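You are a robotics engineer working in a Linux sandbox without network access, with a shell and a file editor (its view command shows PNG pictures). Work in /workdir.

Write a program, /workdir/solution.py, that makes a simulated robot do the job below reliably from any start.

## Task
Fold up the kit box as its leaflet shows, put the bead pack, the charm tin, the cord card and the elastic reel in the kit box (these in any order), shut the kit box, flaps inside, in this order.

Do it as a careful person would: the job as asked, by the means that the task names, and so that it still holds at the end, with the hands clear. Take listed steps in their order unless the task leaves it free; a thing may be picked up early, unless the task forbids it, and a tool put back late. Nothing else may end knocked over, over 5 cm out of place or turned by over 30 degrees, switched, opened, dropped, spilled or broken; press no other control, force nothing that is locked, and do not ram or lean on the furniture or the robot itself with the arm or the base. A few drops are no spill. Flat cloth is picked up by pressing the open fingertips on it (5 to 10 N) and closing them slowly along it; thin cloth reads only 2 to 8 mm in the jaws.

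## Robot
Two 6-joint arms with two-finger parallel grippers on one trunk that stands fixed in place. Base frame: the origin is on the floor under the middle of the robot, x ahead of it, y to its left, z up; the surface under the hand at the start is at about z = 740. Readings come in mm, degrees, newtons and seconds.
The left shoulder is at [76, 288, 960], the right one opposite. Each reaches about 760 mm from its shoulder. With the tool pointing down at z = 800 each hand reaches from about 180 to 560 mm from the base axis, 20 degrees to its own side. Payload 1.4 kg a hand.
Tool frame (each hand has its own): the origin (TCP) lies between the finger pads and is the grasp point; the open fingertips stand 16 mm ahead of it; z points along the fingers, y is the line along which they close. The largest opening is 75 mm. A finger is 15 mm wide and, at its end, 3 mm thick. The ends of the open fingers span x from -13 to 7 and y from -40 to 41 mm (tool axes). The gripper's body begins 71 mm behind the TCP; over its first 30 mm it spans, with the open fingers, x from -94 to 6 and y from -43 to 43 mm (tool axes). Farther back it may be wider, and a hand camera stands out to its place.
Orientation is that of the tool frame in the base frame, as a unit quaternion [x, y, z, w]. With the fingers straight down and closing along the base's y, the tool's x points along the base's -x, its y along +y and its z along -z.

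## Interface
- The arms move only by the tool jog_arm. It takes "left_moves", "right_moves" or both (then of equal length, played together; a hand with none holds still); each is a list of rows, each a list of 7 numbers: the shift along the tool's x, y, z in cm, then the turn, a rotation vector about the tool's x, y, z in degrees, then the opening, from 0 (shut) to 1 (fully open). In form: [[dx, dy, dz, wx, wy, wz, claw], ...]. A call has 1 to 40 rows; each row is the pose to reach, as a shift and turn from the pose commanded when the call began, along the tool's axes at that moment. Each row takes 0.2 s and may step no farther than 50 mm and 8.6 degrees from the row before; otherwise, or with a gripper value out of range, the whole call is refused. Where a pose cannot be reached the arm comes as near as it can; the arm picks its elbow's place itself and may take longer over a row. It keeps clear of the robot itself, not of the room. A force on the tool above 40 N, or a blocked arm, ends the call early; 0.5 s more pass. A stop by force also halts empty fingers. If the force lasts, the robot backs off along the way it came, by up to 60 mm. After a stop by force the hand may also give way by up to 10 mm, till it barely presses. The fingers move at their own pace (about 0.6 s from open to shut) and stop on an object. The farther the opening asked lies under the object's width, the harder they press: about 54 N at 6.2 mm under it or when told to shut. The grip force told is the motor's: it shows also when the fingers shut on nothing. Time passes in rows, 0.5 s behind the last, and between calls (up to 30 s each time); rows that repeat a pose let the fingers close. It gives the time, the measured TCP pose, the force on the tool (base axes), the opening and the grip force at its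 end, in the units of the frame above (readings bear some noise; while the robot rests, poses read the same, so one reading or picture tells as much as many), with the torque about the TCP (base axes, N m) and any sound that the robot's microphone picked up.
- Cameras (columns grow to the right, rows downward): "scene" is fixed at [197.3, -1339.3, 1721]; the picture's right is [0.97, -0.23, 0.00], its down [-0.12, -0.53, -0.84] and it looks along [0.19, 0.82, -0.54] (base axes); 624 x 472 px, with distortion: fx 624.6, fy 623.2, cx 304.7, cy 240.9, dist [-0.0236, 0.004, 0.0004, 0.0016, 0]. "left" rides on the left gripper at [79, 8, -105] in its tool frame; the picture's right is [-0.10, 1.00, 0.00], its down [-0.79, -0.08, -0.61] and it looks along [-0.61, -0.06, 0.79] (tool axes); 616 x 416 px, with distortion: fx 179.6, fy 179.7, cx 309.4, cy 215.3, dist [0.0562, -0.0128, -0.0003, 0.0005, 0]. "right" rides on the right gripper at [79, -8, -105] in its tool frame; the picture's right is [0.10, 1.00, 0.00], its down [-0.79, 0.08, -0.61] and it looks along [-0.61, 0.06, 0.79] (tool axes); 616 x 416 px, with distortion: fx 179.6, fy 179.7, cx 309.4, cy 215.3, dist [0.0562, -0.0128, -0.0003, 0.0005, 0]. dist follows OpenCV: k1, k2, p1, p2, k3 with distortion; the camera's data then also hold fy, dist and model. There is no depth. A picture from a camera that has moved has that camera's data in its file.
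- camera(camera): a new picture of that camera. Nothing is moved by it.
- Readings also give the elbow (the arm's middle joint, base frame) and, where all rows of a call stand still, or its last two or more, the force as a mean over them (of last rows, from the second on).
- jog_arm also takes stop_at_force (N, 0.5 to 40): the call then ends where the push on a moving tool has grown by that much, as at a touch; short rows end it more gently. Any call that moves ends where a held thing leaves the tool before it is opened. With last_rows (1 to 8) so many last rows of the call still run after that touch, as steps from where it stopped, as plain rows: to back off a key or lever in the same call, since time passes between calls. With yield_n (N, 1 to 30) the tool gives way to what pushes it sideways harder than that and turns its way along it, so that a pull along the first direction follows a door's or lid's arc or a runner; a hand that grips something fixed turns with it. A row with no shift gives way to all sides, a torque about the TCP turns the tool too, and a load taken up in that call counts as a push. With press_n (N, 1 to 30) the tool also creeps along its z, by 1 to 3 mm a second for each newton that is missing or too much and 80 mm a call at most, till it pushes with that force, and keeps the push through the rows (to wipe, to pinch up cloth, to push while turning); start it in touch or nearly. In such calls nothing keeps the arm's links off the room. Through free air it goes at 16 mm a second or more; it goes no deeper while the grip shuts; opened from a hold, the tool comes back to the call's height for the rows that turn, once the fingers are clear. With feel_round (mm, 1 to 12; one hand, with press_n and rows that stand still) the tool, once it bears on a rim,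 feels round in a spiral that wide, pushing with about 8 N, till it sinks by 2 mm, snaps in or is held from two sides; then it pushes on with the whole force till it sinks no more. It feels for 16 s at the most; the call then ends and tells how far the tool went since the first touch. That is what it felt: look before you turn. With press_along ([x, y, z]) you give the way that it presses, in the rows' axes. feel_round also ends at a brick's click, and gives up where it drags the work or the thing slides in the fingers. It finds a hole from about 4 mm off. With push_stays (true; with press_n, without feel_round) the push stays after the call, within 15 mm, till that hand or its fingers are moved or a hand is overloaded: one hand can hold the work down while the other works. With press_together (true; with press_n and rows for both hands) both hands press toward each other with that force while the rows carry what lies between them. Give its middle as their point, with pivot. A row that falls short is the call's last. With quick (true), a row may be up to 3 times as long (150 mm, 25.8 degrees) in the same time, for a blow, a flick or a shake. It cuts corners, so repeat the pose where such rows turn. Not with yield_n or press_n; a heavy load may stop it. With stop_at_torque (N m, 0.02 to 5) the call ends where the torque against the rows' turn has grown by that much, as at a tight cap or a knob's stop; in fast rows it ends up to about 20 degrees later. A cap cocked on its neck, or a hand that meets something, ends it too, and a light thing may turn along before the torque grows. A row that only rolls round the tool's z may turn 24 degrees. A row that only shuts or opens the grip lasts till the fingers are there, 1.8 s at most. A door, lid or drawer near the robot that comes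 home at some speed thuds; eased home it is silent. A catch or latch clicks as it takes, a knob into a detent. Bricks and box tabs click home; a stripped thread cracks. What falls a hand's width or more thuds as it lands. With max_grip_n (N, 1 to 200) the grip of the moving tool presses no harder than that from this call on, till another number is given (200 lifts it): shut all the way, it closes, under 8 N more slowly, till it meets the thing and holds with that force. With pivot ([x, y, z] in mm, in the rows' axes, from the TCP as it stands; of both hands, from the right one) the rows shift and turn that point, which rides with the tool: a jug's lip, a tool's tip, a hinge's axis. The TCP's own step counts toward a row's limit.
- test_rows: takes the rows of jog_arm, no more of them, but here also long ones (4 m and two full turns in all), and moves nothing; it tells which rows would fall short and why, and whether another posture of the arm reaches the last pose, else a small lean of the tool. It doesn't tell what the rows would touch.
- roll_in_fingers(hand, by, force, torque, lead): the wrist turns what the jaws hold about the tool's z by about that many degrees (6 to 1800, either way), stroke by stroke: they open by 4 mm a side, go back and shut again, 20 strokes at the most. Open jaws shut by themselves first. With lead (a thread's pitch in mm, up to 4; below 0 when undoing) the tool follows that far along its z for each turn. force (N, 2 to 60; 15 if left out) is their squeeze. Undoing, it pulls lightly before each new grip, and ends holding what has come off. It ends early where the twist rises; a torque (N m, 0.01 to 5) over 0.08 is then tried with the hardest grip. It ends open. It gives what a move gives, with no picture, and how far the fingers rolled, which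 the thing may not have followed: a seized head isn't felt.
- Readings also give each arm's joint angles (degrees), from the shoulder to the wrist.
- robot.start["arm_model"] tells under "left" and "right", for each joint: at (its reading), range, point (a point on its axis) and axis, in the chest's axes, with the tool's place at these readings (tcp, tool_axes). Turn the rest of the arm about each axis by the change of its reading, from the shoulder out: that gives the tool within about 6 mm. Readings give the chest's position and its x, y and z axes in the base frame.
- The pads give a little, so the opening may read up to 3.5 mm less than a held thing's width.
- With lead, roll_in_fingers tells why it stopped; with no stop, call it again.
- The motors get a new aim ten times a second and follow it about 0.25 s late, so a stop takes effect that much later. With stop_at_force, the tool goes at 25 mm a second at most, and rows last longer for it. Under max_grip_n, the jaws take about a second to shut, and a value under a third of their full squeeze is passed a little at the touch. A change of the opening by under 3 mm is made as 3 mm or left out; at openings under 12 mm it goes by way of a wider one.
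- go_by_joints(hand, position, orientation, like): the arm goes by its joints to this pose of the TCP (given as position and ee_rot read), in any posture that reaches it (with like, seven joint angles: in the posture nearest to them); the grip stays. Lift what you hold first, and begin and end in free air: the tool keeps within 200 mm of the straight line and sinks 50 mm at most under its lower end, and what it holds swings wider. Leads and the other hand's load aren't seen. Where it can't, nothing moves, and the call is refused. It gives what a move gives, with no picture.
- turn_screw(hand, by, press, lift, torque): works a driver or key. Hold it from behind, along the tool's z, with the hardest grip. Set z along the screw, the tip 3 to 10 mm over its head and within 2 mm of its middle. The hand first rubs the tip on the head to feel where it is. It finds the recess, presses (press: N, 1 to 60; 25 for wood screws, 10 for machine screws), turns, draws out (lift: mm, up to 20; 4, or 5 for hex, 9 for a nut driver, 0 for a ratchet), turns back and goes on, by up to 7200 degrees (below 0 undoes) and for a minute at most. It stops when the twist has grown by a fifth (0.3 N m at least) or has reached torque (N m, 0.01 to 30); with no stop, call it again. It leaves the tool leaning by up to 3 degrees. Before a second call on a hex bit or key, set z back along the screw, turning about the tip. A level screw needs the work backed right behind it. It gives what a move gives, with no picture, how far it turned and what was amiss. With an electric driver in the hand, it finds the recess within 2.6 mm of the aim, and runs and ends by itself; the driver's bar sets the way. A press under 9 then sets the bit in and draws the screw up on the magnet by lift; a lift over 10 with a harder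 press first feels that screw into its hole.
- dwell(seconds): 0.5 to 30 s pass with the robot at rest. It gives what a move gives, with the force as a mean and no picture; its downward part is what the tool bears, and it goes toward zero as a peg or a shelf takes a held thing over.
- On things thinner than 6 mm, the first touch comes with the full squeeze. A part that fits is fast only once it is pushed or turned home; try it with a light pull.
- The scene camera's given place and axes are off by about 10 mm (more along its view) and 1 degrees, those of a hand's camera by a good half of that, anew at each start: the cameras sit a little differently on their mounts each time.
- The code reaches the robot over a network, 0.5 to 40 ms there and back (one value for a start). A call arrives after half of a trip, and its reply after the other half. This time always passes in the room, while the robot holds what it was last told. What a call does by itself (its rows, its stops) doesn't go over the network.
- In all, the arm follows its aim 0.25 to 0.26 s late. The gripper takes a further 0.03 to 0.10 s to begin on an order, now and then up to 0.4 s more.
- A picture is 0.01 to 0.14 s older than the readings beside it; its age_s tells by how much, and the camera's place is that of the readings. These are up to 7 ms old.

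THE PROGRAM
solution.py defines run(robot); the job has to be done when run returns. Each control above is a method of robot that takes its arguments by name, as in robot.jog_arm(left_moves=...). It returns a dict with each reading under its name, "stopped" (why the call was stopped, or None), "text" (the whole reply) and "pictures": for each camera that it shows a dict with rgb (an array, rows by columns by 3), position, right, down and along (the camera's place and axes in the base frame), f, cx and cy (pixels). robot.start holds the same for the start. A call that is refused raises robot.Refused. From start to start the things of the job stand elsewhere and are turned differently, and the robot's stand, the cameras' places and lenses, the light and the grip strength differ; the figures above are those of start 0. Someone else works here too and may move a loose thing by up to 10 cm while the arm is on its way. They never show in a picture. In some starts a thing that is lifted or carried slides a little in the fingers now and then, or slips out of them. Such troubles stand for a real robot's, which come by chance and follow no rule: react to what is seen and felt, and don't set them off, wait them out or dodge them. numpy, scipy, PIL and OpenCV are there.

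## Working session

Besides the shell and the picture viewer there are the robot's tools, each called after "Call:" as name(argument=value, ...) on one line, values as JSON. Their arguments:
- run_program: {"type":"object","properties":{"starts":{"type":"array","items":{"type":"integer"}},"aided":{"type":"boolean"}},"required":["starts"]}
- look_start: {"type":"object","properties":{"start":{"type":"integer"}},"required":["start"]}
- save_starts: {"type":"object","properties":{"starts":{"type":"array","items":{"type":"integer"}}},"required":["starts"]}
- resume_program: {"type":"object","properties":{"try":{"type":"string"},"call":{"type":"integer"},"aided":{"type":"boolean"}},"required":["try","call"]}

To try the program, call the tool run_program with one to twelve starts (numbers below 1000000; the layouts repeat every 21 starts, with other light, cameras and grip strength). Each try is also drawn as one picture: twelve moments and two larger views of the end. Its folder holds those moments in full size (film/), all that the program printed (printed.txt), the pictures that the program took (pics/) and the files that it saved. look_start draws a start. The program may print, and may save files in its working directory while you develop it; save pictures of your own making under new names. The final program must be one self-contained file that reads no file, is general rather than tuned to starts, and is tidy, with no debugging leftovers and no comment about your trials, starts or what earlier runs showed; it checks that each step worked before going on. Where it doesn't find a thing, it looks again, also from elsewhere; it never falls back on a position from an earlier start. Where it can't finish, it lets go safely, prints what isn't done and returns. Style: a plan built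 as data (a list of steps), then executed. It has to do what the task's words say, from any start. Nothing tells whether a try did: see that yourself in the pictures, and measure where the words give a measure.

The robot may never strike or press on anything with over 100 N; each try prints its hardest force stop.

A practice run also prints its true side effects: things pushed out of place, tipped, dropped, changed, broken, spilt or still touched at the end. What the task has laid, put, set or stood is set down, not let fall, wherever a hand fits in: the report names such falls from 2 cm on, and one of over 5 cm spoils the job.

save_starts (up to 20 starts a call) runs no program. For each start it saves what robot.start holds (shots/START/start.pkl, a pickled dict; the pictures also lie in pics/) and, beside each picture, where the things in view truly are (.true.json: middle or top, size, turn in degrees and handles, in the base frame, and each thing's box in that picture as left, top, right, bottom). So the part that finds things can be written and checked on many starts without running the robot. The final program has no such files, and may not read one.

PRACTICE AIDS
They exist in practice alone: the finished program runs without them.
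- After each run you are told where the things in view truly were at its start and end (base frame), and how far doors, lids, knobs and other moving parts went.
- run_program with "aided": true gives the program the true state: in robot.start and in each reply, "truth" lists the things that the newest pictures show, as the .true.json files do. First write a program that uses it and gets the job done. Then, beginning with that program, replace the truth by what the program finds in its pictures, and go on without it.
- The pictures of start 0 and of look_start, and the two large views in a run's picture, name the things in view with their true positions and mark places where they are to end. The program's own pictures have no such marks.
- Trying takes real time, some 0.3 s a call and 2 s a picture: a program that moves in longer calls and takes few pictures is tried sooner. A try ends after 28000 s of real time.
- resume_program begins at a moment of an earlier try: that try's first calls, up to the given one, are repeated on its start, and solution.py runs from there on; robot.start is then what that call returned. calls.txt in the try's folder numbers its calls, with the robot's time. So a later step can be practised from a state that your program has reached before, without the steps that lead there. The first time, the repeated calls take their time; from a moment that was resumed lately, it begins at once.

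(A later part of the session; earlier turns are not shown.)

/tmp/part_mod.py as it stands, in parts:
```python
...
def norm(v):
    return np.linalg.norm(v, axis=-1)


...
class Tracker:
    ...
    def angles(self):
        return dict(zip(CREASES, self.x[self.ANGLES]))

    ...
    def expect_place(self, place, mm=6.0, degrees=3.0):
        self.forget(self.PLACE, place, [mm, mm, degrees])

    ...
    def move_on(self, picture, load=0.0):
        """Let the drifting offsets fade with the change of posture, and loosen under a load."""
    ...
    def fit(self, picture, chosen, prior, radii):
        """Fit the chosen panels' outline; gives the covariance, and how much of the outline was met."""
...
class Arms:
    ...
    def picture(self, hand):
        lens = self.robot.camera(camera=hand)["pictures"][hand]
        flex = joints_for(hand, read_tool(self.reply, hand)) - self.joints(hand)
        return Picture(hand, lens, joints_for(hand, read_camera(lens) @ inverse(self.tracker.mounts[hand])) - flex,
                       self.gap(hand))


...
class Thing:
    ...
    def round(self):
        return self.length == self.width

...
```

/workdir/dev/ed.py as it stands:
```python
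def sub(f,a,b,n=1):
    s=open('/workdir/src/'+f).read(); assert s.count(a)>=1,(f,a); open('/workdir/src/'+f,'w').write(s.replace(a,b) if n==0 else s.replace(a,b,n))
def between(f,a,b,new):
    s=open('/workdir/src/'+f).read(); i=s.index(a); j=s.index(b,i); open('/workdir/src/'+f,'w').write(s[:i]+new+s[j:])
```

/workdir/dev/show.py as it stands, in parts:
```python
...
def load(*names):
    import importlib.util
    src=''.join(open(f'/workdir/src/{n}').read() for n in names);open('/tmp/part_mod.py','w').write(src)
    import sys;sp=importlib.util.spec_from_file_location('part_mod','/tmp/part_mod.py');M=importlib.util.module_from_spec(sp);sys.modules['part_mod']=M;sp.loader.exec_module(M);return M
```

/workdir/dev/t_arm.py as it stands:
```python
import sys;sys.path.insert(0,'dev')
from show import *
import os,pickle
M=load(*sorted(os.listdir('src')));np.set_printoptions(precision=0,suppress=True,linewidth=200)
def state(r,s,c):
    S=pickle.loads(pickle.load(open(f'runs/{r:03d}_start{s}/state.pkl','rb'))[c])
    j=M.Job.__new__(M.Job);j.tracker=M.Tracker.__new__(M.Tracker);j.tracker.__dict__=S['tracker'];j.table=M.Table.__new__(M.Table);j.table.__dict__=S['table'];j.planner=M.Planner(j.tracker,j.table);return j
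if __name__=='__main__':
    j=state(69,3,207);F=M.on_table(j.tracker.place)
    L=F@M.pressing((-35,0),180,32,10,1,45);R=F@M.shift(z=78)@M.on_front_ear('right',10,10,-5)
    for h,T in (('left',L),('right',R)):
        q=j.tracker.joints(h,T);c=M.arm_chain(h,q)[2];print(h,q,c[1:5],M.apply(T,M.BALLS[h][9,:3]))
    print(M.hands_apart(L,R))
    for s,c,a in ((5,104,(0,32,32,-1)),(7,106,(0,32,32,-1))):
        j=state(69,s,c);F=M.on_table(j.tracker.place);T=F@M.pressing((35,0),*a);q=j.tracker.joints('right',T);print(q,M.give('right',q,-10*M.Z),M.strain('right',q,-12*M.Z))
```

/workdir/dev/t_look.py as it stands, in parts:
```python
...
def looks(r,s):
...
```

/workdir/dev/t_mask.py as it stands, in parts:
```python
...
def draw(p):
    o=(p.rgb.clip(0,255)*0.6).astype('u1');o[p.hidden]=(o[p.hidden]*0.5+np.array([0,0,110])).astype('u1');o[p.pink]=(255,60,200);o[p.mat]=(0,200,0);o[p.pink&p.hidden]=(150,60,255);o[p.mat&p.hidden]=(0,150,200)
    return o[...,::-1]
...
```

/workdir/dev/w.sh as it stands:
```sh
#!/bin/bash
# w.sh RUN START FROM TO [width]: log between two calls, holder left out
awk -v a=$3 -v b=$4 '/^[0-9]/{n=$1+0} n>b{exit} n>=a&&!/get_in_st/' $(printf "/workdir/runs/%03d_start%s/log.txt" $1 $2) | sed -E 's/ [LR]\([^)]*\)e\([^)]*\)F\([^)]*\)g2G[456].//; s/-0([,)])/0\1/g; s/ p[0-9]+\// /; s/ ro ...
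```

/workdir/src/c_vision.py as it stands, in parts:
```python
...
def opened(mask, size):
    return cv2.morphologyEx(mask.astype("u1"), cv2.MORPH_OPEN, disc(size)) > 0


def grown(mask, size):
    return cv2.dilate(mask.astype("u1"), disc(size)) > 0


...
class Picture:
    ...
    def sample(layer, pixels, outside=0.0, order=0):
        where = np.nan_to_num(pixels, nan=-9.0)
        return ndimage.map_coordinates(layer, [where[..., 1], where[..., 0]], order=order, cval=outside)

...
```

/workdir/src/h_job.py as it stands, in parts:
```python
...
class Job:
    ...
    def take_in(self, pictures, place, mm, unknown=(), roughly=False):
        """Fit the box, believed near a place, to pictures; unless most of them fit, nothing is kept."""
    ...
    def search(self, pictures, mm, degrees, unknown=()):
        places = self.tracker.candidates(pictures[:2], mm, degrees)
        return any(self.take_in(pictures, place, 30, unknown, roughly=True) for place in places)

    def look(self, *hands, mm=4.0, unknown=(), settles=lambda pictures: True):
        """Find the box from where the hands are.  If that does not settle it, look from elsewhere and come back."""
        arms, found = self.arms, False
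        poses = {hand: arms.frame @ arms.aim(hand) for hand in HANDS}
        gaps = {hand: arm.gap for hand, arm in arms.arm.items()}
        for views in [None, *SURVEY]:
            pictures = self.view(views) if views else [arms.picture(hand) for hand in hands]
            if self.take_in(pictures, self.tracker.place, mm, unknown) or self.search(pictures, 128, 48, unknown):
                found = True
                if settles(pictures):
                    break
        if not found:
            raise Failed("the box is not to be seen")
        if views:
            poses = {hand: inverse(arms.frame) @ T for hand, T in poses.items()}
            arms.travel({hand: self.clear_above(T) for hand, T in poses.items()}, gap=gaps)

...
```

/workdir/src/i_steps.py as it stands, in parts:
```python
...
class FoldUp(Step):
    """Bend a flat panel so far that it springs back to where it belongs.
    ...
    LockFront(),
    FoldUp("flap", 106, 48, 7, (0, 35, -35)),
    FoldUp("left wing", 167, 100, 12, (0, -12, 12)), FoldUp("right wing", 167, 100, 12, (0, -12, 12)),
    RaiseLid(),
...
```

```bash
cd /workdir && cat src/c_vision.py
```

```text
# ---------------------------------------------------------------- pictures

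MAT_TINT = np.array([-0.33, -0.17])     # how magenta and how warm the mat is


def read_tool(reply, hand):
    return pose(Rotation.from_quat(reply[f"{hand}_ee_rot"]).as_matrix(), reply[f"{hand}_position"])


def read_camera(data):
    axes = np.column_stack([data["right"], data["down"], data["along"]])
    return pose(Rotation.from_matrix(axes).as_matrix(), data["position"])


def disc(size):
    return cv2.getStructuringElement(cv2.MORPH_ELLIPSE, (size, size))


def opened(mask, size):
    return cv2.morphologyEx(mask.astype("u1"), cv2.MORPH_OPEN, disc(size)) > 0


def grown(mask, size):
    return cv2.dilate(mask.astype("u1"), disc(size)) > 0


def tint(rgb):
    """How magenta rather than green, and how warm rather than blue the pixels are."""
    red, green, blue = np.log(cv2.GaussianBlur(rgb, (0, 0), 0.8) + 4.0).transpose(2, 0, 1)
    return red + blue - 2 * green, red - blue


def balanced(rgb):
    """A picture as it would be in white light, to judge by the mat; sun and shade are evened out."""
    magenta, warm = tint(rgb)
    mat = ((magenta < -0.22) & (abs(warm + 0.15) < 0.35) & (rgb[..., 1] > 60)).astype("f4")
    if mat.mean() < 0.02:
        return rgb
    magenta, overall = (np.median(layer[mat > 0]) for layer in (magenta, warm))
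    near, warm = (cv2.blur(cv2.blur(layer, (61, 61)), (61, 61)) for layer in (mat, mat * warm))
    more_magenta, warmer = MAT_TINT[0] - magenta, MAT_TINT[1] - (warm + 0.02 * overall) / (near + 0.02)
    return rgb * np.exp(np.dstack([more_magenta + warmer, 0 * warmer, more_magenta - warmer]) / 2).astype("f4")


class Picture:
    """A hand camera's picture, sorted by colour."""

    def __init__(self, hand, lens, q, gap):
        self.hand, self.lens, self.q, self.gap = hand, lens, q, gap
        raw = cv2.GaussianBlur(np.asarray(lens["rgb"], "f4"), (0, 0), 0.6)
        self.rgb = rgb = balanced(raw)
        self.magenta = rgb[..., 0] + rgb[..., 2] - 2 * rgb[..., 1]
        magenta, warm = tint(rgb)
        self.red, self.blue = red, blue = (magenta + warm) / 2, (magenta - warm) / 2
        dark = rgb.max(-1) < 0.33 * np.percentile(rgb[..., 1], 80)
        bleached = (raw[..., 0] > 238) & (tint(raw)[0] > np.interp(raw[..., 1], [200, 245], [0.08, -0.015]))
        self.pink = (red > 0.1) & (magenta > 0.15) & (blue > -0.07) & (warm > -0.08) & ~dark | bleached
        self.mat = (magenta < -0.19) & (abs(warm + 0.15) < 0.3) & ~dark
        grey = ~self.pink & ~self.mat & (warm < 0.16) | dark
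        core = opened(grey, 11)
        self.hidden = grown(core | opened(grey, 5) & grown(core, 25), 5)
        self.glare = rgb.min(-1) > 205

    def contrast(self):
        """From 0 on plain surfaces to 1 at sharp edges and on the corrugation of cut card."""
        level = np.log(cv2.GaussianBlur(self.rgb, (0, 0), 0.5) + 10).mean(-1)
        detail = level - cv2.GaussianBlur(level, (0, 0), 1.5)
        return np.minimum(np.sqrt(cv2.GaussianBlur(detail ** 2, (0, 0), 1.2)) / 0.08, 1.0)

    def project(self, camera, points):
        """Pixels of points seen from a camera pose; NaN outside the lens's field."""
        local = (points - camera[:3, 3]) @ camera[:3, :3]
        depth = np.where(local[..., 2] > 5, local[..., 2], np.nan)
        x, y = local[..., 0] / depth, local[..., 1] / depth
        r2 = x * x + y * y
        k1, k2, p1, p2, k3 = self.lens["dist"]
        scale = np.where(r2 < 4.2, 1 + r2 * (k1 + r2 * (k2 + r2 * k3)), np.nan)
        u = x * scale + 2 * p1 * x * y + p2 * (r2 + 2 * x * x)
        v = y * scale + p1 * (r2 + 2 * y * y) + 2 * p2 * x * y
        return np.stack([self.lens["f"] * u + self.lens["cx"], self.lens["fy"] * v + self.lens["cy"]], -1)

    def slopes(self, camera, points):
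        """Pixels of points, and how they change per mm along x, y and z."""
        pixels = self.project(camera, points)
        return pixels, 10 * (self.project(camera, points[:, None] + 0.1 * np.eye(3)) - pixels[:, None])

    @staticmethod
    def sample(layer, pixels, outside=0.0, order=0):
        where = np.nan_to_num(pixels, nan=-9.0)
        return ndimage.map_coordinates(layer, [where[..., 1], where[..., 0]], order=order, cval=outside)

    def card_edges(self, pixels, normals, radius):
        """How far along each normal the pink card ends, within a radius; NaN where it does not."""
        offsets = np.arange(-radius - 3, radius + 3.01, 0.5)
        line = pixels[:, None] + normals[:, None] * offsets[:, None]
        level = self.sample(self.magenta, line, np.nan, order=1)
        pink, hidden = self.sample(self.pink, line), self.sample(self.hidden, line, 1)
        drop = np.nan_to_num(level[:, 5:-7] - level[:, 7:-5])
        inside, beyond = level[:, 2:-10], np.minimum(level[:, 8:-4], level[:, 10:-2])
        valid = pink[:, 1:-11] & ~hidden[:, 6:-6] & ~hidden[:, 10:-2] & (beyond < 0.5 * inside)
        valid &= (drop >= np.roll(drop, 1, 1)) & (drop >= np.roll(drop, -1, 1)) & (drop > 5)
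        valid[:, [0, -1]] = False
        offsets = offsets[6:-6]
        best = np.where(valid, np.minimum(drop, 14) * np.exp(-(offsets / radius) ** 2), 0).argmax(1)
        row, best = np.arange(len(best)), np.clip(best, 1, len(offsets) - 2)
        before, peak, after = (drop[row, best + k] for k in (-1, 0, 1))
        fine = np.clip(0.5 * (before - after) / (before - 2 * peak + after - 1e-6), -1, 1)
        return np.where(valid[row, best], offsets[best] + 0.5 * fine, np.nan)

    def fingertip(self, near, way):
        """The pixel of a dark fingertip that points along `way`, on a lighter ground, or None."""
        frame = np.array([[-way[1], way[0]], way])
        offsets = grid(np.arange(-26, 26, 0.5), np.arange(-30, 26, 0.5)).reshape(104, 112, 2)
        patch = self.sample(self.rgb[..., :2].max(-1), near + offsets @ frame, order=1)
        dark, light = np.percentile(patch[30:74, :16], 20), np.percentile(patch[:, -30:], 15)
        parts = ndimage.label(patch < (dark + light) / 2)[0]
        roots = parts[30:74, 4][parts[30:74, 4] > 0]
        if light < 1.4 * dark or not len(roots):
            return None
        finger = offsets[parts == np.bincount(roots).argmax()]
        end = finger[:, 1].max()
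        point = finger[finger[:, 1] > end - 2]
        if end > 22 or np.ptp(point[:, 0]) > 7:
            return None
        return near + np.array([point[:, 0].mean(), end]) @ frame


# ---------------------------------------------------------------- where things are

class Tracker:
    """A Kalman filter over the arms' errors, the box's place and its creases' angles.

    An arm truly stands at its readings plus fixed joint offsets plus offsets that
    drift with its posture, on a shifted shoulder; its camera sits off its mount.
    """
    OFFSET = {"left": slice(0, 6), "right": slice(21, 27)}
    DRIFT = {"left": slice(6, 12), "right": slice(27, 33)}
    BASE = {"left": slice(12, 15), "right": slice(33, 36)}
    MOUNT = {"left": slice(15, 21), "right": slice(36, 42)}
    PLACE, TILT, ANGLES = slice(42, 45), slice(45, 48), slice(48, 48 + len(CREASES))
    DRIFT_SPREAD = np.array([0.12, 0.15, 0.2, 0.3, 0.3, 0.3])

    def __init__(self, start):
        self.mounts = {h: inverse(read_tool(start, h)) @ read_camera(start["pictures"][h]) for h in HANDS}
        self.posture = {h: joints_for(h, read_tool(start, h)) for h in HANDS}
        arm = [1.5, 1.5, 2, 3, 2, 2, *self.DRIFT_SPREAD, 12, 12, 6, 7, 7, 7, 1.2, 1.2, 1.2]
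        self.x = np.zeros(self.ANGLES.stop)
        self.P = np.diag(np.square(2 * arm + [300, 300, 90] + [0.05] * 3 + [0.3] * len(CREASES)))

    @property
    def place(self):
        return self.x[self.PLACE].copy()

    @property
    def angles(self):
        return dict(zip(CREASES, self.x[self.ANGLES]))

    def forget(self, part, value, spread):
        index = np.arange(len(self.x))[part]
        self.x[index], self.P[index], self.P[:, index] = value, 0.0, 0.0
        self.P[index, index] = np.square(spread)

    def expect_place(self, place, mm=6.0, degrees=3.0):
        self.forget(self.PLACE, place, [mm, mm, degrees])

    def expect_angles(self, angles, spread=4.0):
        for name, angle in angles.items():
            self.forget(self.ANGLES.start + CREASES.index(name), angle, spread)

    def tool(self, hand, q):
        """The tool's true pose at these joint readings."""
        x = self.x
        return shift(*x[self.BASE[hand]]) @ tool_at(hand, q + x[self.OFFSET[hand]] + x[self.DRIFT[hand]])

    def joints(self, hand, T):
        """The joint readings at which the tool truly has these poses."""
        x = self.x
        return joints_for(hand, shift(*-x[self.BASE[hand]]) @ T) - x[self.OFFSET[hand]] - x[self.DRIFT[hand]]

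    def mount(self, hand):
        offset, angles = np.split(self.x[self.MOUNT[hand]], 2)
        return self.mounts[hand] @ pose(turn(unit(angles), norm(angles)), offset)

    def camera(self, picture):
        return self.tool(picture.hand, picture.q) @ self.mount(picture.hand)

    def own_gripper(self, picture):
        """The pixels that the gripper under the camera covers."""
        half = picture.gap / 2
        finger = [(x, half + y, z) for x, y, z in ((8, -2, 18), (8, 5, 18), (-8, -2, 18), (-8, 5, 18),
                                                   (8, -2, -71), (8, 26, -71), (-94, -2, -71), (-94, 26, -71))]
        mask = np.zeros(picture.mat.shape, "u1")
        for corners in (finger, np.array(finger) * (1, -1, 1), grid((-96, 12), (-46, 46), (-62, -101))):
            pixels = picture.project(self.mount(picture.hand), np.array(corners, float))
            cv2.fillConvexPoly(mask, cv2.convexHull(pixels[np.isfinite(pixels[:, 0])].astype("i4")), 1)
        return mask > 0

    def box(self):
        lift, nod, roll = self.x[self.TILT]
        return on_table(self.place) @ pose(turn(X, nod) @ turn(Y, roll), lift * Z)

    def panels(self, angles=None):
        return self.box() @ np.array(list(fold({**self.angles, **(angles or {})}).values()))

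    def outline(self, picture, places, chosen):
        """The rim points of chosen panels at which the picture should show the pink ending."""
        camera = self.camera(picture)
        eye, keep = camera[:3, 3], chosen[RIM_OWNER]
        owners, cut = RIM_OWNER[keep], RIM_CUT[keep]
        points = carried(places, owners, RIM_POINT[keep])
        outward = np.einsum("nij,nj->ni", places[owners, :3, :3], RIM_NORMAL[keep])
        facing = places[owners, :3, 2]
        facing = facing * np.sign(((eye - points) * facing).sum(1))[:, None]
        points = points + HALF_CARD * facing
        pixels, slopes = picture.slopes(camera, points)
        along = np.einsum("ni,nij->nj", np.cross(outward, facing), slopes)
        normals = unit(along[:, ::-1] * (1, -1))
        gradient = np.einsum("nij,nj->ni", slopes, normals)
        sense = np.sign((gradient * outward).sum(1))[:, None]
        normals, gradient = normals * sense, gradient * sense
        aside = 2.5 * gradient / np.square(gradient).sum(1)[:, None]
        rays = np.nan_to_num(points - eye + np.array([0 * aside, -aside, aside, 5 * outward]))
        at, inner, outer, beside = first_card(places, eye, rays.reshape(-1, 3)).reshape(4, -1)
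        stripe = cut & (-2 * HALF_CARD * (gradient * facing).sum(1) > 1.3)
        slit = abs(beside - 1) < 0.03
        seen = (at > 0.985) & np.isfinite(inner) & (np.isinf(outer) | stripe) & ~slit
        seen &= ((gradient * outward).sum(1) > 0.2) & ~picture.sample(picture.hidden, pixels, 1)
        weights = np.minimum(norm(along), 1.0)
        return [a[seen] for a in (owners, points, pixels, normals, gradient, weights)]

    def sensitivity(self, picture, points, gradient, owners=None):
        """How each measurement along a gradient changes with each state."""
        hand, x = picture.hand, self.x
        J = np.zeros((len(points), len(x)))

        def turning(centres, axes):
            return np.radians(np.cross(points, gradient) @ axes.T - gradient @ np.cross(axes, centres).T)

        camera = self.camera(picture)
        J[:, self.MOUNT[hand]] = -np.hstack([gradient @ camera[:3, :3], turning(camera[:3, 3], camera[:3, :3].T)])
        if owners is not None:
            *_, centres, axes = arm_chain(hand, picture.q + x[self.OFFSET[hand]] + x[self.DRIFT[hand]])
            J[:, self.OFFSET[hand]] = J[:, self.DRIFT[hand]] = -turning(centres + x[self.BASE[hand]], axes)
            J[:, self.BASE[hand]] = -gradient
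            box, places = self.box(), self.panels()[1:]
            nod, roll, yaw = turning(box[:3, 3], box[:3, :3].T).T
            J[:, self.PLACE] = np.column_stack([gradient[:, :2], yaw])
            J[:, self.TILT] = np.column_stack([gradient[:, 2], nod, roll])
            hinges = np.array([apply(T, PANELS[name].hinge) for name, T in zip(CREASES, places)])
            axes = np.array([T[:3, :3] @ PANELS[name].axis for name, T in zip(CREASES, places)])
            J[:, self.ANGLES] = turning(hinges, axes) * MOVED_BY[owners]
        return J

    def correct(self, prior, J, misses, weights):
        """One Gauss-Newton step from the present state; gives the covariance after it."""
        known = np.linalg.inv(self.P)
        P = np.linalg.inv(known + J.T @ (J * weights[:, None]))
        self.x = self.x + P @ (J.T @ (weights * misses) + known @ (prior - self.x))
        return P

    def use_fingertips(self, picture):
        """Correct the camera's mount by where the open fingers' points show."""
        hand = picture.hand
        local = APEX + np.outer([-1, 1], Y) * (picture.gap / 2 + 1.7)
        tool = self.tool(hand, picture.q)
        points = apply(tool, local)
        pixels, slopes = picture.slopes(self.camera(picture), points)
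        found = [picture.fingertip(at, unit(tool[:3, 2] @ slope)) for at, slope in zip(pixels, slopes)]
        if any(pixel is None for pixel in found):
            return False
        J = self.sensitivity(picture, np.repeat(points, 2, 0), slopes.transpose(0, 2, 1).reshape(4, 3))
        misses = (np.array(found) - pixels).ravel()
        if misses @ np.linalg.solve(J @ self.P @ J.T + np.eye(4), misses) > 20:
            return False
        self.P = self.correct(self.x, J, misses, np.full(4, 1.0))
        return True

    def move_on(self, picture, load=0.0):
        """Let the drifting offsets fade with the change of posture, and loosen under a load."""
        hand = picture.hand
        keep = np.exp(-norm(picture.q - self.posture[hand]) / 60 - 0.02)
        self.posture[hand], part = picture.q, self.DRIFT[hand]
        self.x[part] *= keep
        self.P[part] *= keep
        self.P[:, part] *= keep
        self.P[part, part] += np.diag(self.DRIFT_SPREAD ** 2 * (1 - keep ** 2 + (load / 4) ** 2))

    def fit(self, picture, chosen, prior, radii):
        """Fit the chosen panels' outline; gives the covariance, and how much of the outline was met."""
        P, met, expected = self.P, 0.0, 0.0
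        for radius in radii:
            owners, points, pixels, normals, gradient, weights = self.outline(picture, self.panels(), chosen)
            misses = picture.card_edges(pixels, normals, radius)
            found = np.isfinite(misses)
            met, expected = weights[abs(misses) < 1.5].sum(), weights.sum()
            if found.sum() < 12:
                break
            J = self.sensitivity(picture, points[found], gradient[found], owners[found])
            begin, left = self.x, misses[found]
            for scale in np.array([0.6, 0.3, 0.15]) * radius:
                scale = max(scale, 0.7)
                trust = weights[found] / (1 + (left / scale) ** 2) ** 2 / (2.0 * scale) ** 2
                self.x = begin
                P = self.correct(prior, J, misses[found], trust)
                left = misses[found] - J @ (self.x - begin)
        return P, met, expected

    def in_sight(self, picture, places, chosen):
        """The pixels that the chosen panels cover, points along their cut edges, and each one's share of an edge."""
        camera, keep = self.camera(picture), chosen[RIM_OWNER]
        eye, owners, tangents = camera[:3, 3], RIM_OWNER[keep], np.cross(RIM_NORMAL[keep], Z)
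        points, ahead = (carried(places, owners, RIM_POINT[keep] + step) for step in (0, tangents))
        pixels = picture.project(camera, points)
        shares = np.minimum(norm(picture.project(camera, ahead) - pixels), 1.0)
        shown, covered = np.isfinite(shares), np.zeros(picture.mat.shape, "u1")
        for owner in np.unique(owners[shown]):
            cv2.fillConvexPoly(covered, cv2.convexHull(pixels[shown & (owners == owner)].round().astype("i4")), 1)
        shown &= RIM_CUT[keep] & (first_card(places, eye, points - eye) > 0.96)
        return covered > 0, pixels[shown], shares[shown]

    def agreement(self, picture, creases, trials):
        """How well the picture bears out each trial of angles for some creases, as the log of a likelihood.

        What counts is pink where panels would be and sharp contrast along their edges, unless the rest explains it.
        """
        chosen, rest = hung_on(creases), self.panels()
        rest[chosen] = shift(z=-TABLE)
        covered, pixels, _ = self.in_sight(picture, rest, ~chosen)
        faces = (1.0 * picture.pink - picture.mat) * ~grown(covered, 7) / 128
        edges, scores = (0.75 * picture.contrast() - 0.45) * ~opened(picture.hidden & ~picture.glare, 15), []
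        for pixel in pixels.round().astype(int).tolist():
            cv2.circle(edges, pixel, 4, 0.0, -1)
        for trial in trials:
            covered, pixels, shares = self.in_sight(picture, self.panels(dict(zip(creases, trial))), chosen)
            scores.append(faces[covered].sum() + shares @ picture.sample(edges, pixels, order=1))
        return np.array(scores)

    def overlap(self, picture, places):
        """How well the box covers the picture's pink at each of these places."""
        panels = np.array(list(fold(self.angles).values()))
        inside = carried(panels, FACE_OWNER, FACE_POINT)[::6]
        around = carried(panels, RIM_OWNER, RIM_POINT + 10 * RIM_NORMAL)[RIM_CUT][::4]
        eye = apply(inverse(self.box()), self.camera(picture)[:3, 3])
        around = around[np.isinf(first_card(panels, eye, around - eye))]
        votes = np.where(picture.pink, 1.0, np.where(picture.hidden, 0.0, -1.0)).astype("f4")
        votes, scores = cv2.GaussianBlur(votes, (0, 0), 2), []
        points = np.vstack([inside, around])
        weights = np.r_[np.ones(len(inside)), np.full(len(around), -0.6)]
        for some in np.array_split(places, len(places) // 2000 + 1):
            frames = on_table(some)
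            world = points @ frames[:, :3, :3].transpose(0, 2, 1) + frames[:, None, :3, 3]
            scores.append(picture.sample(votes, picture.project(self.camera(picture), world)) @ weights)
        return np.concatenate(scores)

    def candidates(self, pictures, mm, degrees):
        """Places round the believed one at which the box could lie, the likeliest first."""
        def scored(centre, span, step, arc, notch):
            across = np.arange(-span, span + 1, step)
            places = centre + grid(across, across, np.arange(-arc, arc + 1, notch))
            return places[np.argsort(-sum(self.overlap(picture, places) for picture in pictures))]

        places = scored(self.place, mm, 16, degrees, 8)
        for _ in range(4):
            if len(places):
                yield scored(places[0], 16, 4, 8, 2)[0]
                places = places[(abs(wrap(places[:, 2] - places[0, 2])) > 30) | (norm(places - places[0]) > 60)]

    def update(self, picture, unknown=(), begin=None):
        """Take in a picture, leaving out what hangs on creases of unknown angle; False if it does not fit."""
        chosen, prior = ~hung_on(unknown), self.x.copy()
        if begin is not None:
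            self.x[self.PLACE] = begin
        P, met, expected = self.fit(picture, chosen, prior, (20, 12, 7, 4, 3, 3))
        self.last_fit = met, expected
        if met < max(20, 0.55 * expected):
            self.x = prior
            return False
        self.P = P
        return True
```

```bash
cd /workdir && cat dev/t_look.py dev/ds.py dev/show.py | cut -c1-220; bash dev/w.sh 79 128 425 450 170
```

```text
"t_look.py RUN...: replay all looks; prints the share of pictures that fit and the mean share of the outline met"
import sys;sys.path.insert(0,'dev')
from ds import *
def looks(r,s):
    d=f'runs/{r:03d}_start{s}';P=picmap(d);S=sorted(pickle.load(open(d+'/state.pkl','rb')));true={};out=[];seen=set();step=-1;gap={'left':75,'right':75}
    for l in open(d+'/log.txt'):
        if m:=re.match(r'== (\d+)',l): step=int(m[1])
        if l[0].isdigit():
            true.update({SH[n]:float(v) for n,v in re.findall(r' (\w+)=(-?\d+)',l) if n in SH})
        m=re.match(r'   look@(\d+) (ok|BAD) n([12]) .*place\(([-\d,]+)\)',l)
        if m and m[1] not in seen and step>=0:
            seen.add(m[1]);n=int(m[1])
            out.append(dict(r=r,s=s,call=n,step=step,ok=m[2]=='ok',files=[P[k] for k in range(n-int(m[3])+1,n+1) if k in P],place=list(map(float,m[4].split(','))),true=dict(true),snap=max([k for k in S if k<=n] or S[:1])
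    return out
def replay(c):
    t=state(c['r'],c['s'],c['snap']).tracker;t.expect_angles({n:c['true'].get(n,0) for n in M.CREASES},2.0);t.expect_place(c['place'],4,2);R=[]
    for f in c['files']:
        p=picture(t,f);t.move_on(p);ok=t.update(p);R.append((ok,*t.last_fit))
    return R
if __name__=='__main__':
    from multiprocessing import Pool
    C=[c for r in sys.argv[1:] for d in sorted(glob.glob(f'runs/{int(r):03d}_start*')) if os.path.exists(d+'/state.pkl') for c in looks(int(r),int(d.split('start')[1]))]
    with Pool(2) as P: R=P.map(replay,C,8)
    pickle.dump((C,R),open('dev/looks.pkl','wb'))
    for name,steps in(('sides',(0,1)),('ears',(2,3,4,5)),('front',(6,)),('lid',(7,8,9,10)),('pack',(11,12,13,14)),('shut',(15,))):
        A=np.array([x for c,r in zip(C,R) if c['step'] in steps for x in r],float)
        print(name,len(A),f'ok {A[:,0].mean():.3f} met {A[:,1].mean():.1f} share {np.mean(A[:,1]/(A[:,2]+1e-9)):.3f}')
"scan cases from run logs: tracker, pictures, ranges' names, true angles"
import sys,re,os,json,pickle,glob;sys.path.insert(0,'dev')
from t_arm import *
SH={"LS":"left side","RS":"right side","lfe":"left front ear","rfe":"right front ear","lbe":"left back ear","rbe":"right back ear","fw":"front wall","wt":"wall top","iw":"inner wall","bw":"back wall","lid":"lid","flap":"
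def picmap(d):
    calls=[int(l.split()[0]) for l in open(d+'/calls.txt') if l.split()[-1]=='camera']
    files=sorted([f for f in glob.glob(d+'/pics/*.png') if not os.path.basename(f).startswith('000')],key=lambda f:int(os.path.basename(f).split('_')[0]))
    return dict(zip(calls,files)) if len(calls)==len(files) else dict(zip(calls[::-1],files[::-1]))
def picture(t,f,gap=0):
    hand=f.split('_')[-1][:-4];lens=json.load(open(f[:-4]+'.json'));lens['rgb']=cv2.imread(f)[...,::-1].copy()
    for k in ('position','right','down','along'): lens[k]=np.array(lens[k],float)
    return M.Picture(hand,lens,M.joints_for(hand,M.read_camera(lens)@M.inverse(t.mounts[hand])),gap)
def cases(r,s):
    d=f'runs/{r:03d}_start{s}';P=picmap(d);S=pickle.load(open(d+'/state.pkl','rb'));true={};out=[];look=None
    for l in open(d+'/log.txt'):
        if l[0].isdigit():
            true.update({SH[n]:float(v) for n,v in re.findall(r' (\w+)=(-?\d+)',l) if n in SH})
        m=re.match(r'   look@(\d+) ok n(\d+) .*place\(([-\d,]+)\)',l)
        if m: look=int(m[1]),int(m[2]),list(map(float,m[3].split(',')))
        if l.startswith('   scanned') and look:
            got={SH[n]:(float(a),float(b)) for n,a,b in re.findall(r'(\w+)=(-?\d+)\((-?\d+)\)',l)}
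            true.update({n:b for n,(a,b) in got.items() if b>-90})
            c=min(S,key=lambda c:abs(c-look[0]+0.5));b=max([k for k in S if k<look[0]] or [c])
            out.append(dict(r=r,s=s,call=look[0],files=[P[k] for k in range(look[0]-look[1]+1,look[0]+1)],place=look[2],got=got,true=dict(true),snap=c,before=b))
    return out
def setup(c):
    j=state(c['r'],c['s'],c['snap']);t=j.tracker;t.expect_angles({n:c['true'].get(n,0) for n in M.CREASES},2.0)
    pics=[picture(t,f) for f in c['files']];t.expect_place(c['place'],4,2)
    for p in pics: t.move_on(p);t.update(p,list(c['got']))
    return t,pics
if __name__=='__main__':
    C=[c for r in (69,72) for d in sorted(glob.glob(f'runs/{r:03d}_start*')) if os.path.exists(d+'/state.pkl') for c in cases(r,int(d.split('start')[1]))]
    pickle.dump(C,open('dev/cases.pkl','wb'));print(len(C))
    for i,c in enumerate(C):
        if any(abs(a-b)>9 and b>-90 for a,b in c['got'].values()): print(i,c['r'],c['s'],c['call'],{n:v for n,v in c['got'].items()})
import cv2,numpy as np
def draw(M,t,p,scale=1.5,label=''):
    im=np.ascontiguousarray(p.lens['rgb'][...,::-1]).copy();im[p.hidden]=(im[p.hidden]*.6+[0,0,60]).astype('u1')
    im=cv2.resize(im,None,fx=scale,fy=scale,interpolation=cv2.INTER_CUBIC)
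    o,pt,px,n,g,w=t.outline(p,t.panels(),np.ones(len(M.NAMES),bool));m=p.card_edges(px,n,3)
    for a,e in zip(px,m): cv2.circle(im,tuple(((a+.5)*scale*16-8).astype(int)),18,(255,0,0) if abs(e)<1.5 else (0,255,255),-1,16,4)
    cv2.putText(im,label,(4,18),0,.6,(255,255,255),2)
    return im
def load(*names):
    import importlib.util
    src=''.join(open(f'/workdir/src/{n}').read() for n in names);open('/tmp/part_mod.py','w').write(src)
    import sys;sp=importlib.util.spec_from_file_location('part_mod','/tmp/part_mod.py');M=importlib.util.module_from_spec(sp);sys.modules['part_mod']=M;sp.loader.exec_module(M);return M
425 take/go_down R(90,-289,50)e(0,-1,-1)g75 box(0,-4,0;0;t0)
   spot cord card 397,-130,101 true 403,-127,-79
427 take/go_down R(88,-288,28)e(0,-2,-2)g75 box(0,-4,0;0;t0)
428 take R(83,-291,4)e(-4,-5,4)F(0,0,-2)g75 box(0,-4,0;0;t0)
   spot cord card 401,-129,101 true 403,-127,-79
429 take R(91,-288,8)e(0,-3,2)g75 box(0,-4,0;0;t0)
430 take/steer R(93,-284,9)e(2,1,3)F(0,0,-1)g75 box(0,-4,0;0;t0)
431 take R(93,-284,9)e(2,1,3)F(0,0,-1)g61G14 box(0,-4,0;0;t0)
432 p2099 R(92,-286,64)e(1,-1,-1)g61G13 box(0,-4,0;0;t0)
433 travel L(-37,233,199)e(0,-2,1)g40 R(42,-29,64)e(0,1,-1)g61G13 box(0,-4,0;0;t0)
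   look@434 BAD n1 fit61,122 place(345,165,-8) 
   look@434 BAD n1 fit61,122 place(345,165,-8) 
   look@434 BAD n1 fit61,121 place(345,165,-8) 
   look@434 ok n1 fit31,56 place(389,320,-8) off(-23,-163,0;-0.3)
   FAILED the box is not where it was
435 rise R(16,-191,183)e(-2,-2,-6)g61G13
436 travel R(68,-446,74)e(1,-1,0)g61G13
437 set_down R(66,-447,13)e(-1,-2,-3)g61G14
438 set_down R(66,-447,12)e(-1,-3,4)F(0,0,-2)g61G13
439 set_down R(64,-450,10)e(-2,-3,-2)g70
440 set_down/rise R(66,-452,99)e(2,-2,-1)g70
441 let_go L(-60,74,199)e(-1,-1,0)g75 R(66,-453,99)e(1,-1,0)g75
442 let_go/rise R(67,-454,188)e(1,-1,-2)g75
445 review/rise R(68,-456,188)e(1,-2,-1)g75
   look@447 BAD n2 fit3,100 place(389,320,-8) 
   look@447 ok n2 fit29,123 place(348,162,-8) off(18,163,0;0.8)
448 view/rise R(93,-294,191)e(0,-1,-1)g75
449 view/travel L(20,72,241)e(-1,0,-1)g75 R(60,-326,239)e(-1,0,-3)g75
   spot cord card 397,-134,103 true 400,-129,-79
   team@451 [('r', [270, 21])] margin 10
```

```bash
cd /workdir && cat > dev/t_pk.py <<'EOF'
from t_look import *
ims=[]
for r,s,call in eval(sys.argv[1]):
    c=[c for c in looks(r,s) if c['call']==call][0]
    t=state(r,s,c['snap']).tracker
    print(s,{k:(round(t.angles[k]),c['true'].get(k)) for k in M.CREASES if abs(t.angles[k]-c['true'].get(k,0))>3})
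    t.expect_place(c['place'],4,2)
    p=picture(t,c['files'][-1]);t.move_on(p);P,met,ex=t.fit(p,np.ones(len(M.NAMES),bool),t.x.copy(),(20,12,7,4,3,3))
    ims.append(draw(M,t,p,1.25,f'{s} {call} {met:.0f}/{ex:.0f}'))
while len(ims)%2: ims.append(0*ims[0])
cv2.imwrite('v/pk.png',np.vstack([np.hstack(ims[i:i+2]) for i in range(0,len(ims),2)]))
EOF
python3 dev/t_pk.py "[(79,128,434),(79,141,414),(79,140,553),(79,135,465)]"
```

```text
128 {'wall top': (71, 82.0), 'inner wall': (96, 99.0), 'lid': (-5, 2.0), 'left side': (89, 92.0)}
141 {'wall top': (71, 82.0), 'back wall': (33, 38.0), 'lid': (8, 2.0)}
140 {'wall top': (72, 79.0), 'inner wall': (96, 101.0), 'back wall': (34, 38.0), 'lid': (8, 0.0)}
135 {'wall top': (71, 80.0)}
```

View /workdir/v/pk.png

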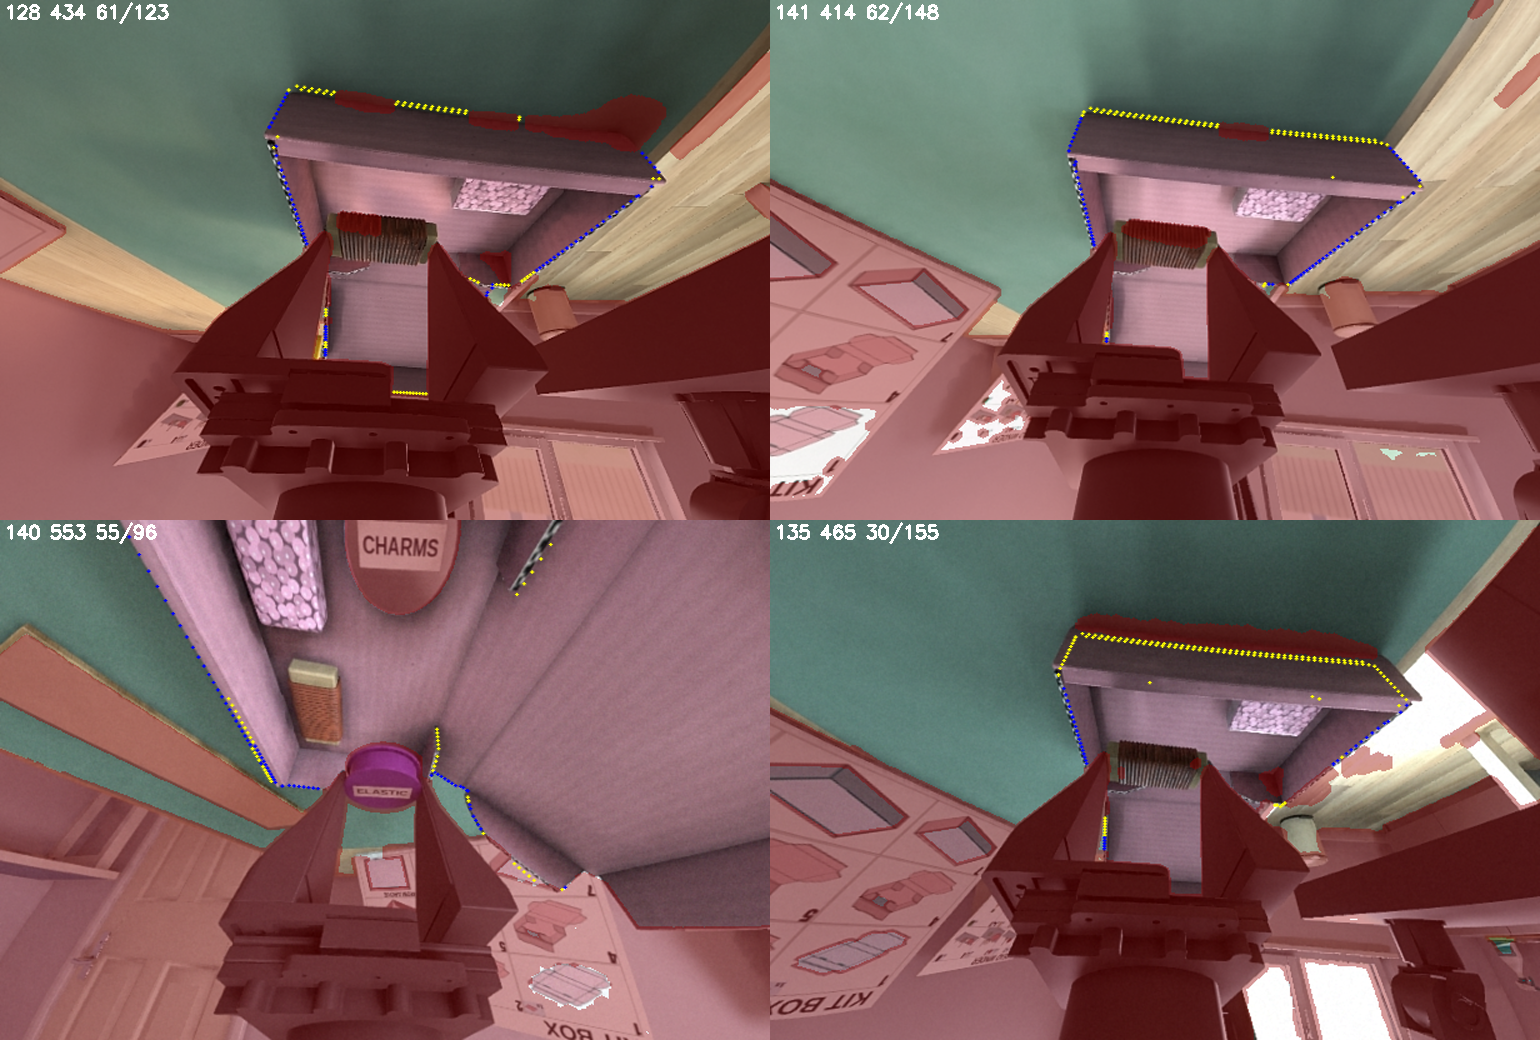

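```bash
cd /workdir && cp -r src dev/bak/src079b && time python3 dev/t_look.py 79 && python3 - <<'EOF'
import sys;sys.path.insert(0,'dev')
from ed import *
sub('c_vision.py','''        grey = ~self.pink & ~self.mat & (warm < 0.16) | dark
        core = opened(grey, 11)
        self.hidden = grown(core | opened(grey, 5) & grown(core, 25), 5)
''','''        self.grey = ~self.pink & ~self.mat & (warm < 0.16) | dark
        core = opened(self.grey, 11)
        self.hidden = grown(core | opened(self.grey, 5) & grown(core, 25), 5)
''')
sub('c_vision.py','''            met, expected = weights[abs(misses) < 1.5].sum(), weights.sum()
''','''            shaded = picture.sample(picture.grey, pixels - 2.5 * normals)
            shaded &= ~picture.sample(picture.pink, pixels + 2.5 * normals)
            met, expected = weights[abs(misses) < 1.5].sum(), weights[found | ~shaded].sum()
''')
EOF
python3 dev/t_look.py 79; python3 dev/t_pk.py "[(79,128,434),(79,141,414),(79,140,553),(79,135,465)]" >/dev/null; python3 - <<'EOF'
import pickle
C,R=pickle.load(open('/workdir/dev/looks.pkl','rb'))
for c,r in zip(C,R):
    if 11<=c['step']<=14 and any(x[1]<0.68*x[2] for x in r): print(c['s'],c['call'],[(round(x[1]),round(x[2])) for x in r],end='; ')
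EOF
```

```text
sides 198 ok 0.980 met 112.7 share 0.916
ears 176 ok 0.983 met 96.0 share 0.839
front 82 ok 0.951 met 117.5 share 0.806
lid 237 ok 0.941 met 139.3 share 0.817
pack 45 ok 0.867 met 84.4 share 0.665
shut 98 ok 0.663 met 70.6 share 0.573
sides 198 ok 0.990 met 112.7 share 0.932
ears 176 ok 0.989 met 96.0 share 0.862
front 82 ok 0.963 met 117.5 share 0.845
lid 237 ok 1.000 met 139.3 share 0.874
pack 45 ok 0.911 met 84.4 share 0.717
shut 98 ok 0.663 met 70.6 share 0.587
126 431 [(158, 254)]; 128 416 [(70, 108)]; 128 434 [(54, 83)]; 128 447 [(21, 275), (8, 103)]; 133 462 [(63, 107)]; 135 465 [(33, 157)]; 135 482 [(233, 250), (26, 87)]; 135 495 [(159, 272)]; 140 534 [(154, 266)]; 140 553 [(66, 97)]; 
real	0m50.736s
user	1m35.427s
sys	0m2.913s
```

```bash
cd /workdir && python3 dev/t_pk.py "[(79,126,431),(79,135,495)]"
```

```text
126 {'wall top': (69, 80.0), 'inner wall': (95, 100.0), 'back wall': (33, 38.0), 'lid': (8, 2.0)}
135 {'wall top': (70, 80.0)}
```

View /workdir/v/pk.png

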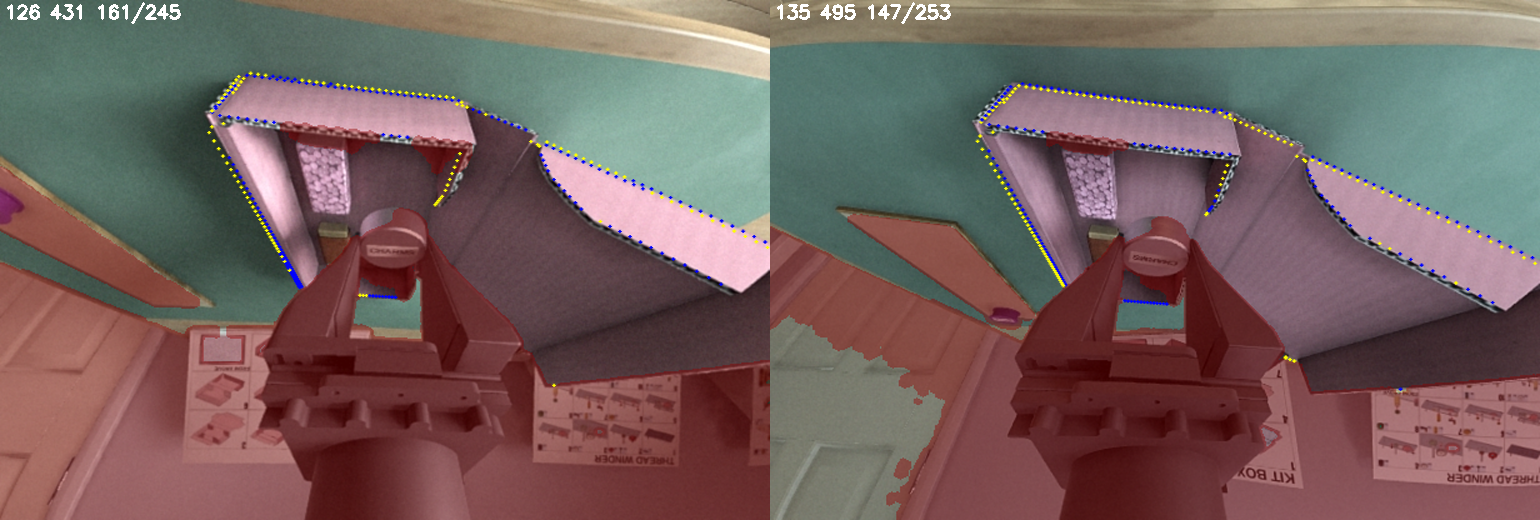

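```bash
cd /workdir && python3 - <<'EOF'
import sys;sys.path.insert(0,'dev')
from ed import *
sub('c_vision.py','''            met, expected = weights[abs(misses) < 1.5].sum(), weights[found | ~shaded].sum()
''','''            met = weights[abs(misses) < np.maximum(1.5, 1.8 * norm(gradient))].sum()
            expected = weights[found | ~shaded].sum()
''')
sub('h_job.py','''            if self.take_in(pictures, self.tracker.place, mm, unknown) or self.search(pictures, 128, 48, unknown):
''','''            spread = (128, 48) if views else (32, 16)
            if self.take_in(pictures, self.tracker.place, mm, unknown) or self.search(pictures, *spread, unknown):
''')
sub('i_steps.py','FoldUp("flap", 106, 48, 7, (0, 35, -35))','FoldUp("flap", 108, 58, 6, (0, 35, -35))')
sub('i_steps.py','167, 100, 12,','167, 98, 6,',0)
EOF
python3 dev/t_look.py 79 | tail -3; bash dev/w.sh 79 140 236 256 260; bash dev/w.sh 79 135 212 226 260; grep -h "stopped in row" runs/079_start{135,140}/log.txt | grep -o "W[0-9]*\|G[0-9]*" | tr '\n' ' '; grep -B1 -A12 "^246 \|^ *246 " runs/079_start140/calls.txt | head -5
```

```text
lid 237 ok 1.000 met 142.5 share 0.892
pack 45 ok 0.911 met 91.7 share 0.758
shut 98 ok 0.673 met 72.5 share 0.599
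236 draw_in R(-37,-59,15)e(-2,2,-4)g9G15 wt=70 iw=110 box(-2,1,4;1;t3)
237 draw_in R(-40,-55,8)e(-5,6,4)F(0,0,-13)g9G38 wt=72 iw=108 RS=90
238 draw_in R(-40,-55,8)e(-5,6,4)F(0,0,-12)g9G38
239 draw_in/squeeze R(-42,-65,4)e(-7,-12,-1)F(0,0,-4)g32 wt=74 iw=104
240 draw_in/squeeze R(-37,-59,5)e(-2,2,-1)g8G58
241 draw_in R(-37,-61,5)e(-2,0,-1)g19
242 draw_in R(-37,-63,17)e(-2,-2,-2)g19 wt=76
243 draw_in R(-36,-60,20)e(-1,1,1)g9G32
244 draw_in R(-38,-54,18)e(-3,7,14)F(0,0,-13)g9G32
245 draw_in R(-37,-54,19)e(-2,7,15)F(0,0,-12)g9G32
246 draw_in/squeeze R(-43,-67,6)e(-8,-14,1)F(0,0,-4)g32 lead[5](0,4,-2,2,1,1;34;4) lead[5](1,4,-2,1,1,1;24;3) iw=101 !! stopped in row 2 (right hand): the force on the tool passed its limit at 40 N (the readings are from after the stop); the commanded pose is 
   FAILED stopped in row 2 (right hand): the force on the tool passed its limit at 40 N (the readings are from after the stop); the commanded pose is now the measured one
249 let_go L(96,17,17)e(-1,-1,1)g19 R(-42,-68,6)e(2,-3,1)g69 box(-1,7,-1;1;t0)
250 let_go/rise L(97,17,99)e(1,0,0)g19 R(-43,-69,98)e(-1,-2,-2)g69 box(-1,7,-1;1;t0)
253 review/rise R(-43,-72,98)e(0,-2,-1)g69 box(-1,7,-1;1;t0)
   look@255 ok n2 fit164,199 place(474,104,1) off(-2,4,-1;-0.1)
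256 view/rise L(96,13,97)e(-1,0,-5)g19 R(-46,-77,101)e(0,-1,-1)g69
212 draw_in R(32,-58,6)e(-3,3,0)g17
213 draw_in R(32,-60,12)e(-3,1,-7)g18G1 iw=105
214 draw_in R(32,-58,15)e(-3,3,-4)g9G28 iw=109
215 draw_in R(33,-55,19)e(-2,6,15)F(0,0,-16)g9G28
216 draw_in R(33,-56,18)e(-2,5,14)F(0,0,-12)g9G28
217 draw_in/squeeze R(29,-61,7)e(-6,-8,2)F(0,0,-4)g24 lead[5](1,5,-2,2,2,1;32;4) lead[5](1,4,-2,2,1,1;26;4) !! stopped in row 2 (right hand): the force on the tool passed its limit at 40 N (the readings are from after the stop); the commanded pose is now the m
   FAILED stopped in row 2 (right hand): the force on the tool passed its limit at 40 N (the readings are from after the stop); the commanded pose is now the measured one
220 let_go L(-96,15,17)e(0,-1,0)g19 R(30,-50,7)e(0,2,0)g64 lfe=86 LS=85 iw=63 fw=55 wt=53 rfe=85 RS=86 box(0,4,0;-1;t0)
221 let_go/rise L(-97,15,106)e(-1,-1,2)g19 R(30,-52,100)e(0,-2,-4)g64 fw=52 box(0,5,0;-1;t0)
224 review/rise R(30,-53,106)e(0,-1,2)g64 box(0,5,0;-1;t0)
   look@226 ok n2 fit79,97 place(468,84,-6) off(2,4,0;-0.6)
G2 G51 G50 G2 G59 G59 G59 245 383.4 s jog_arm
246 384.2 s jog_arm
247 385.5 s go_by_joints
248 386.2 s go_by_joints
249 387.5 s jog_arm
```

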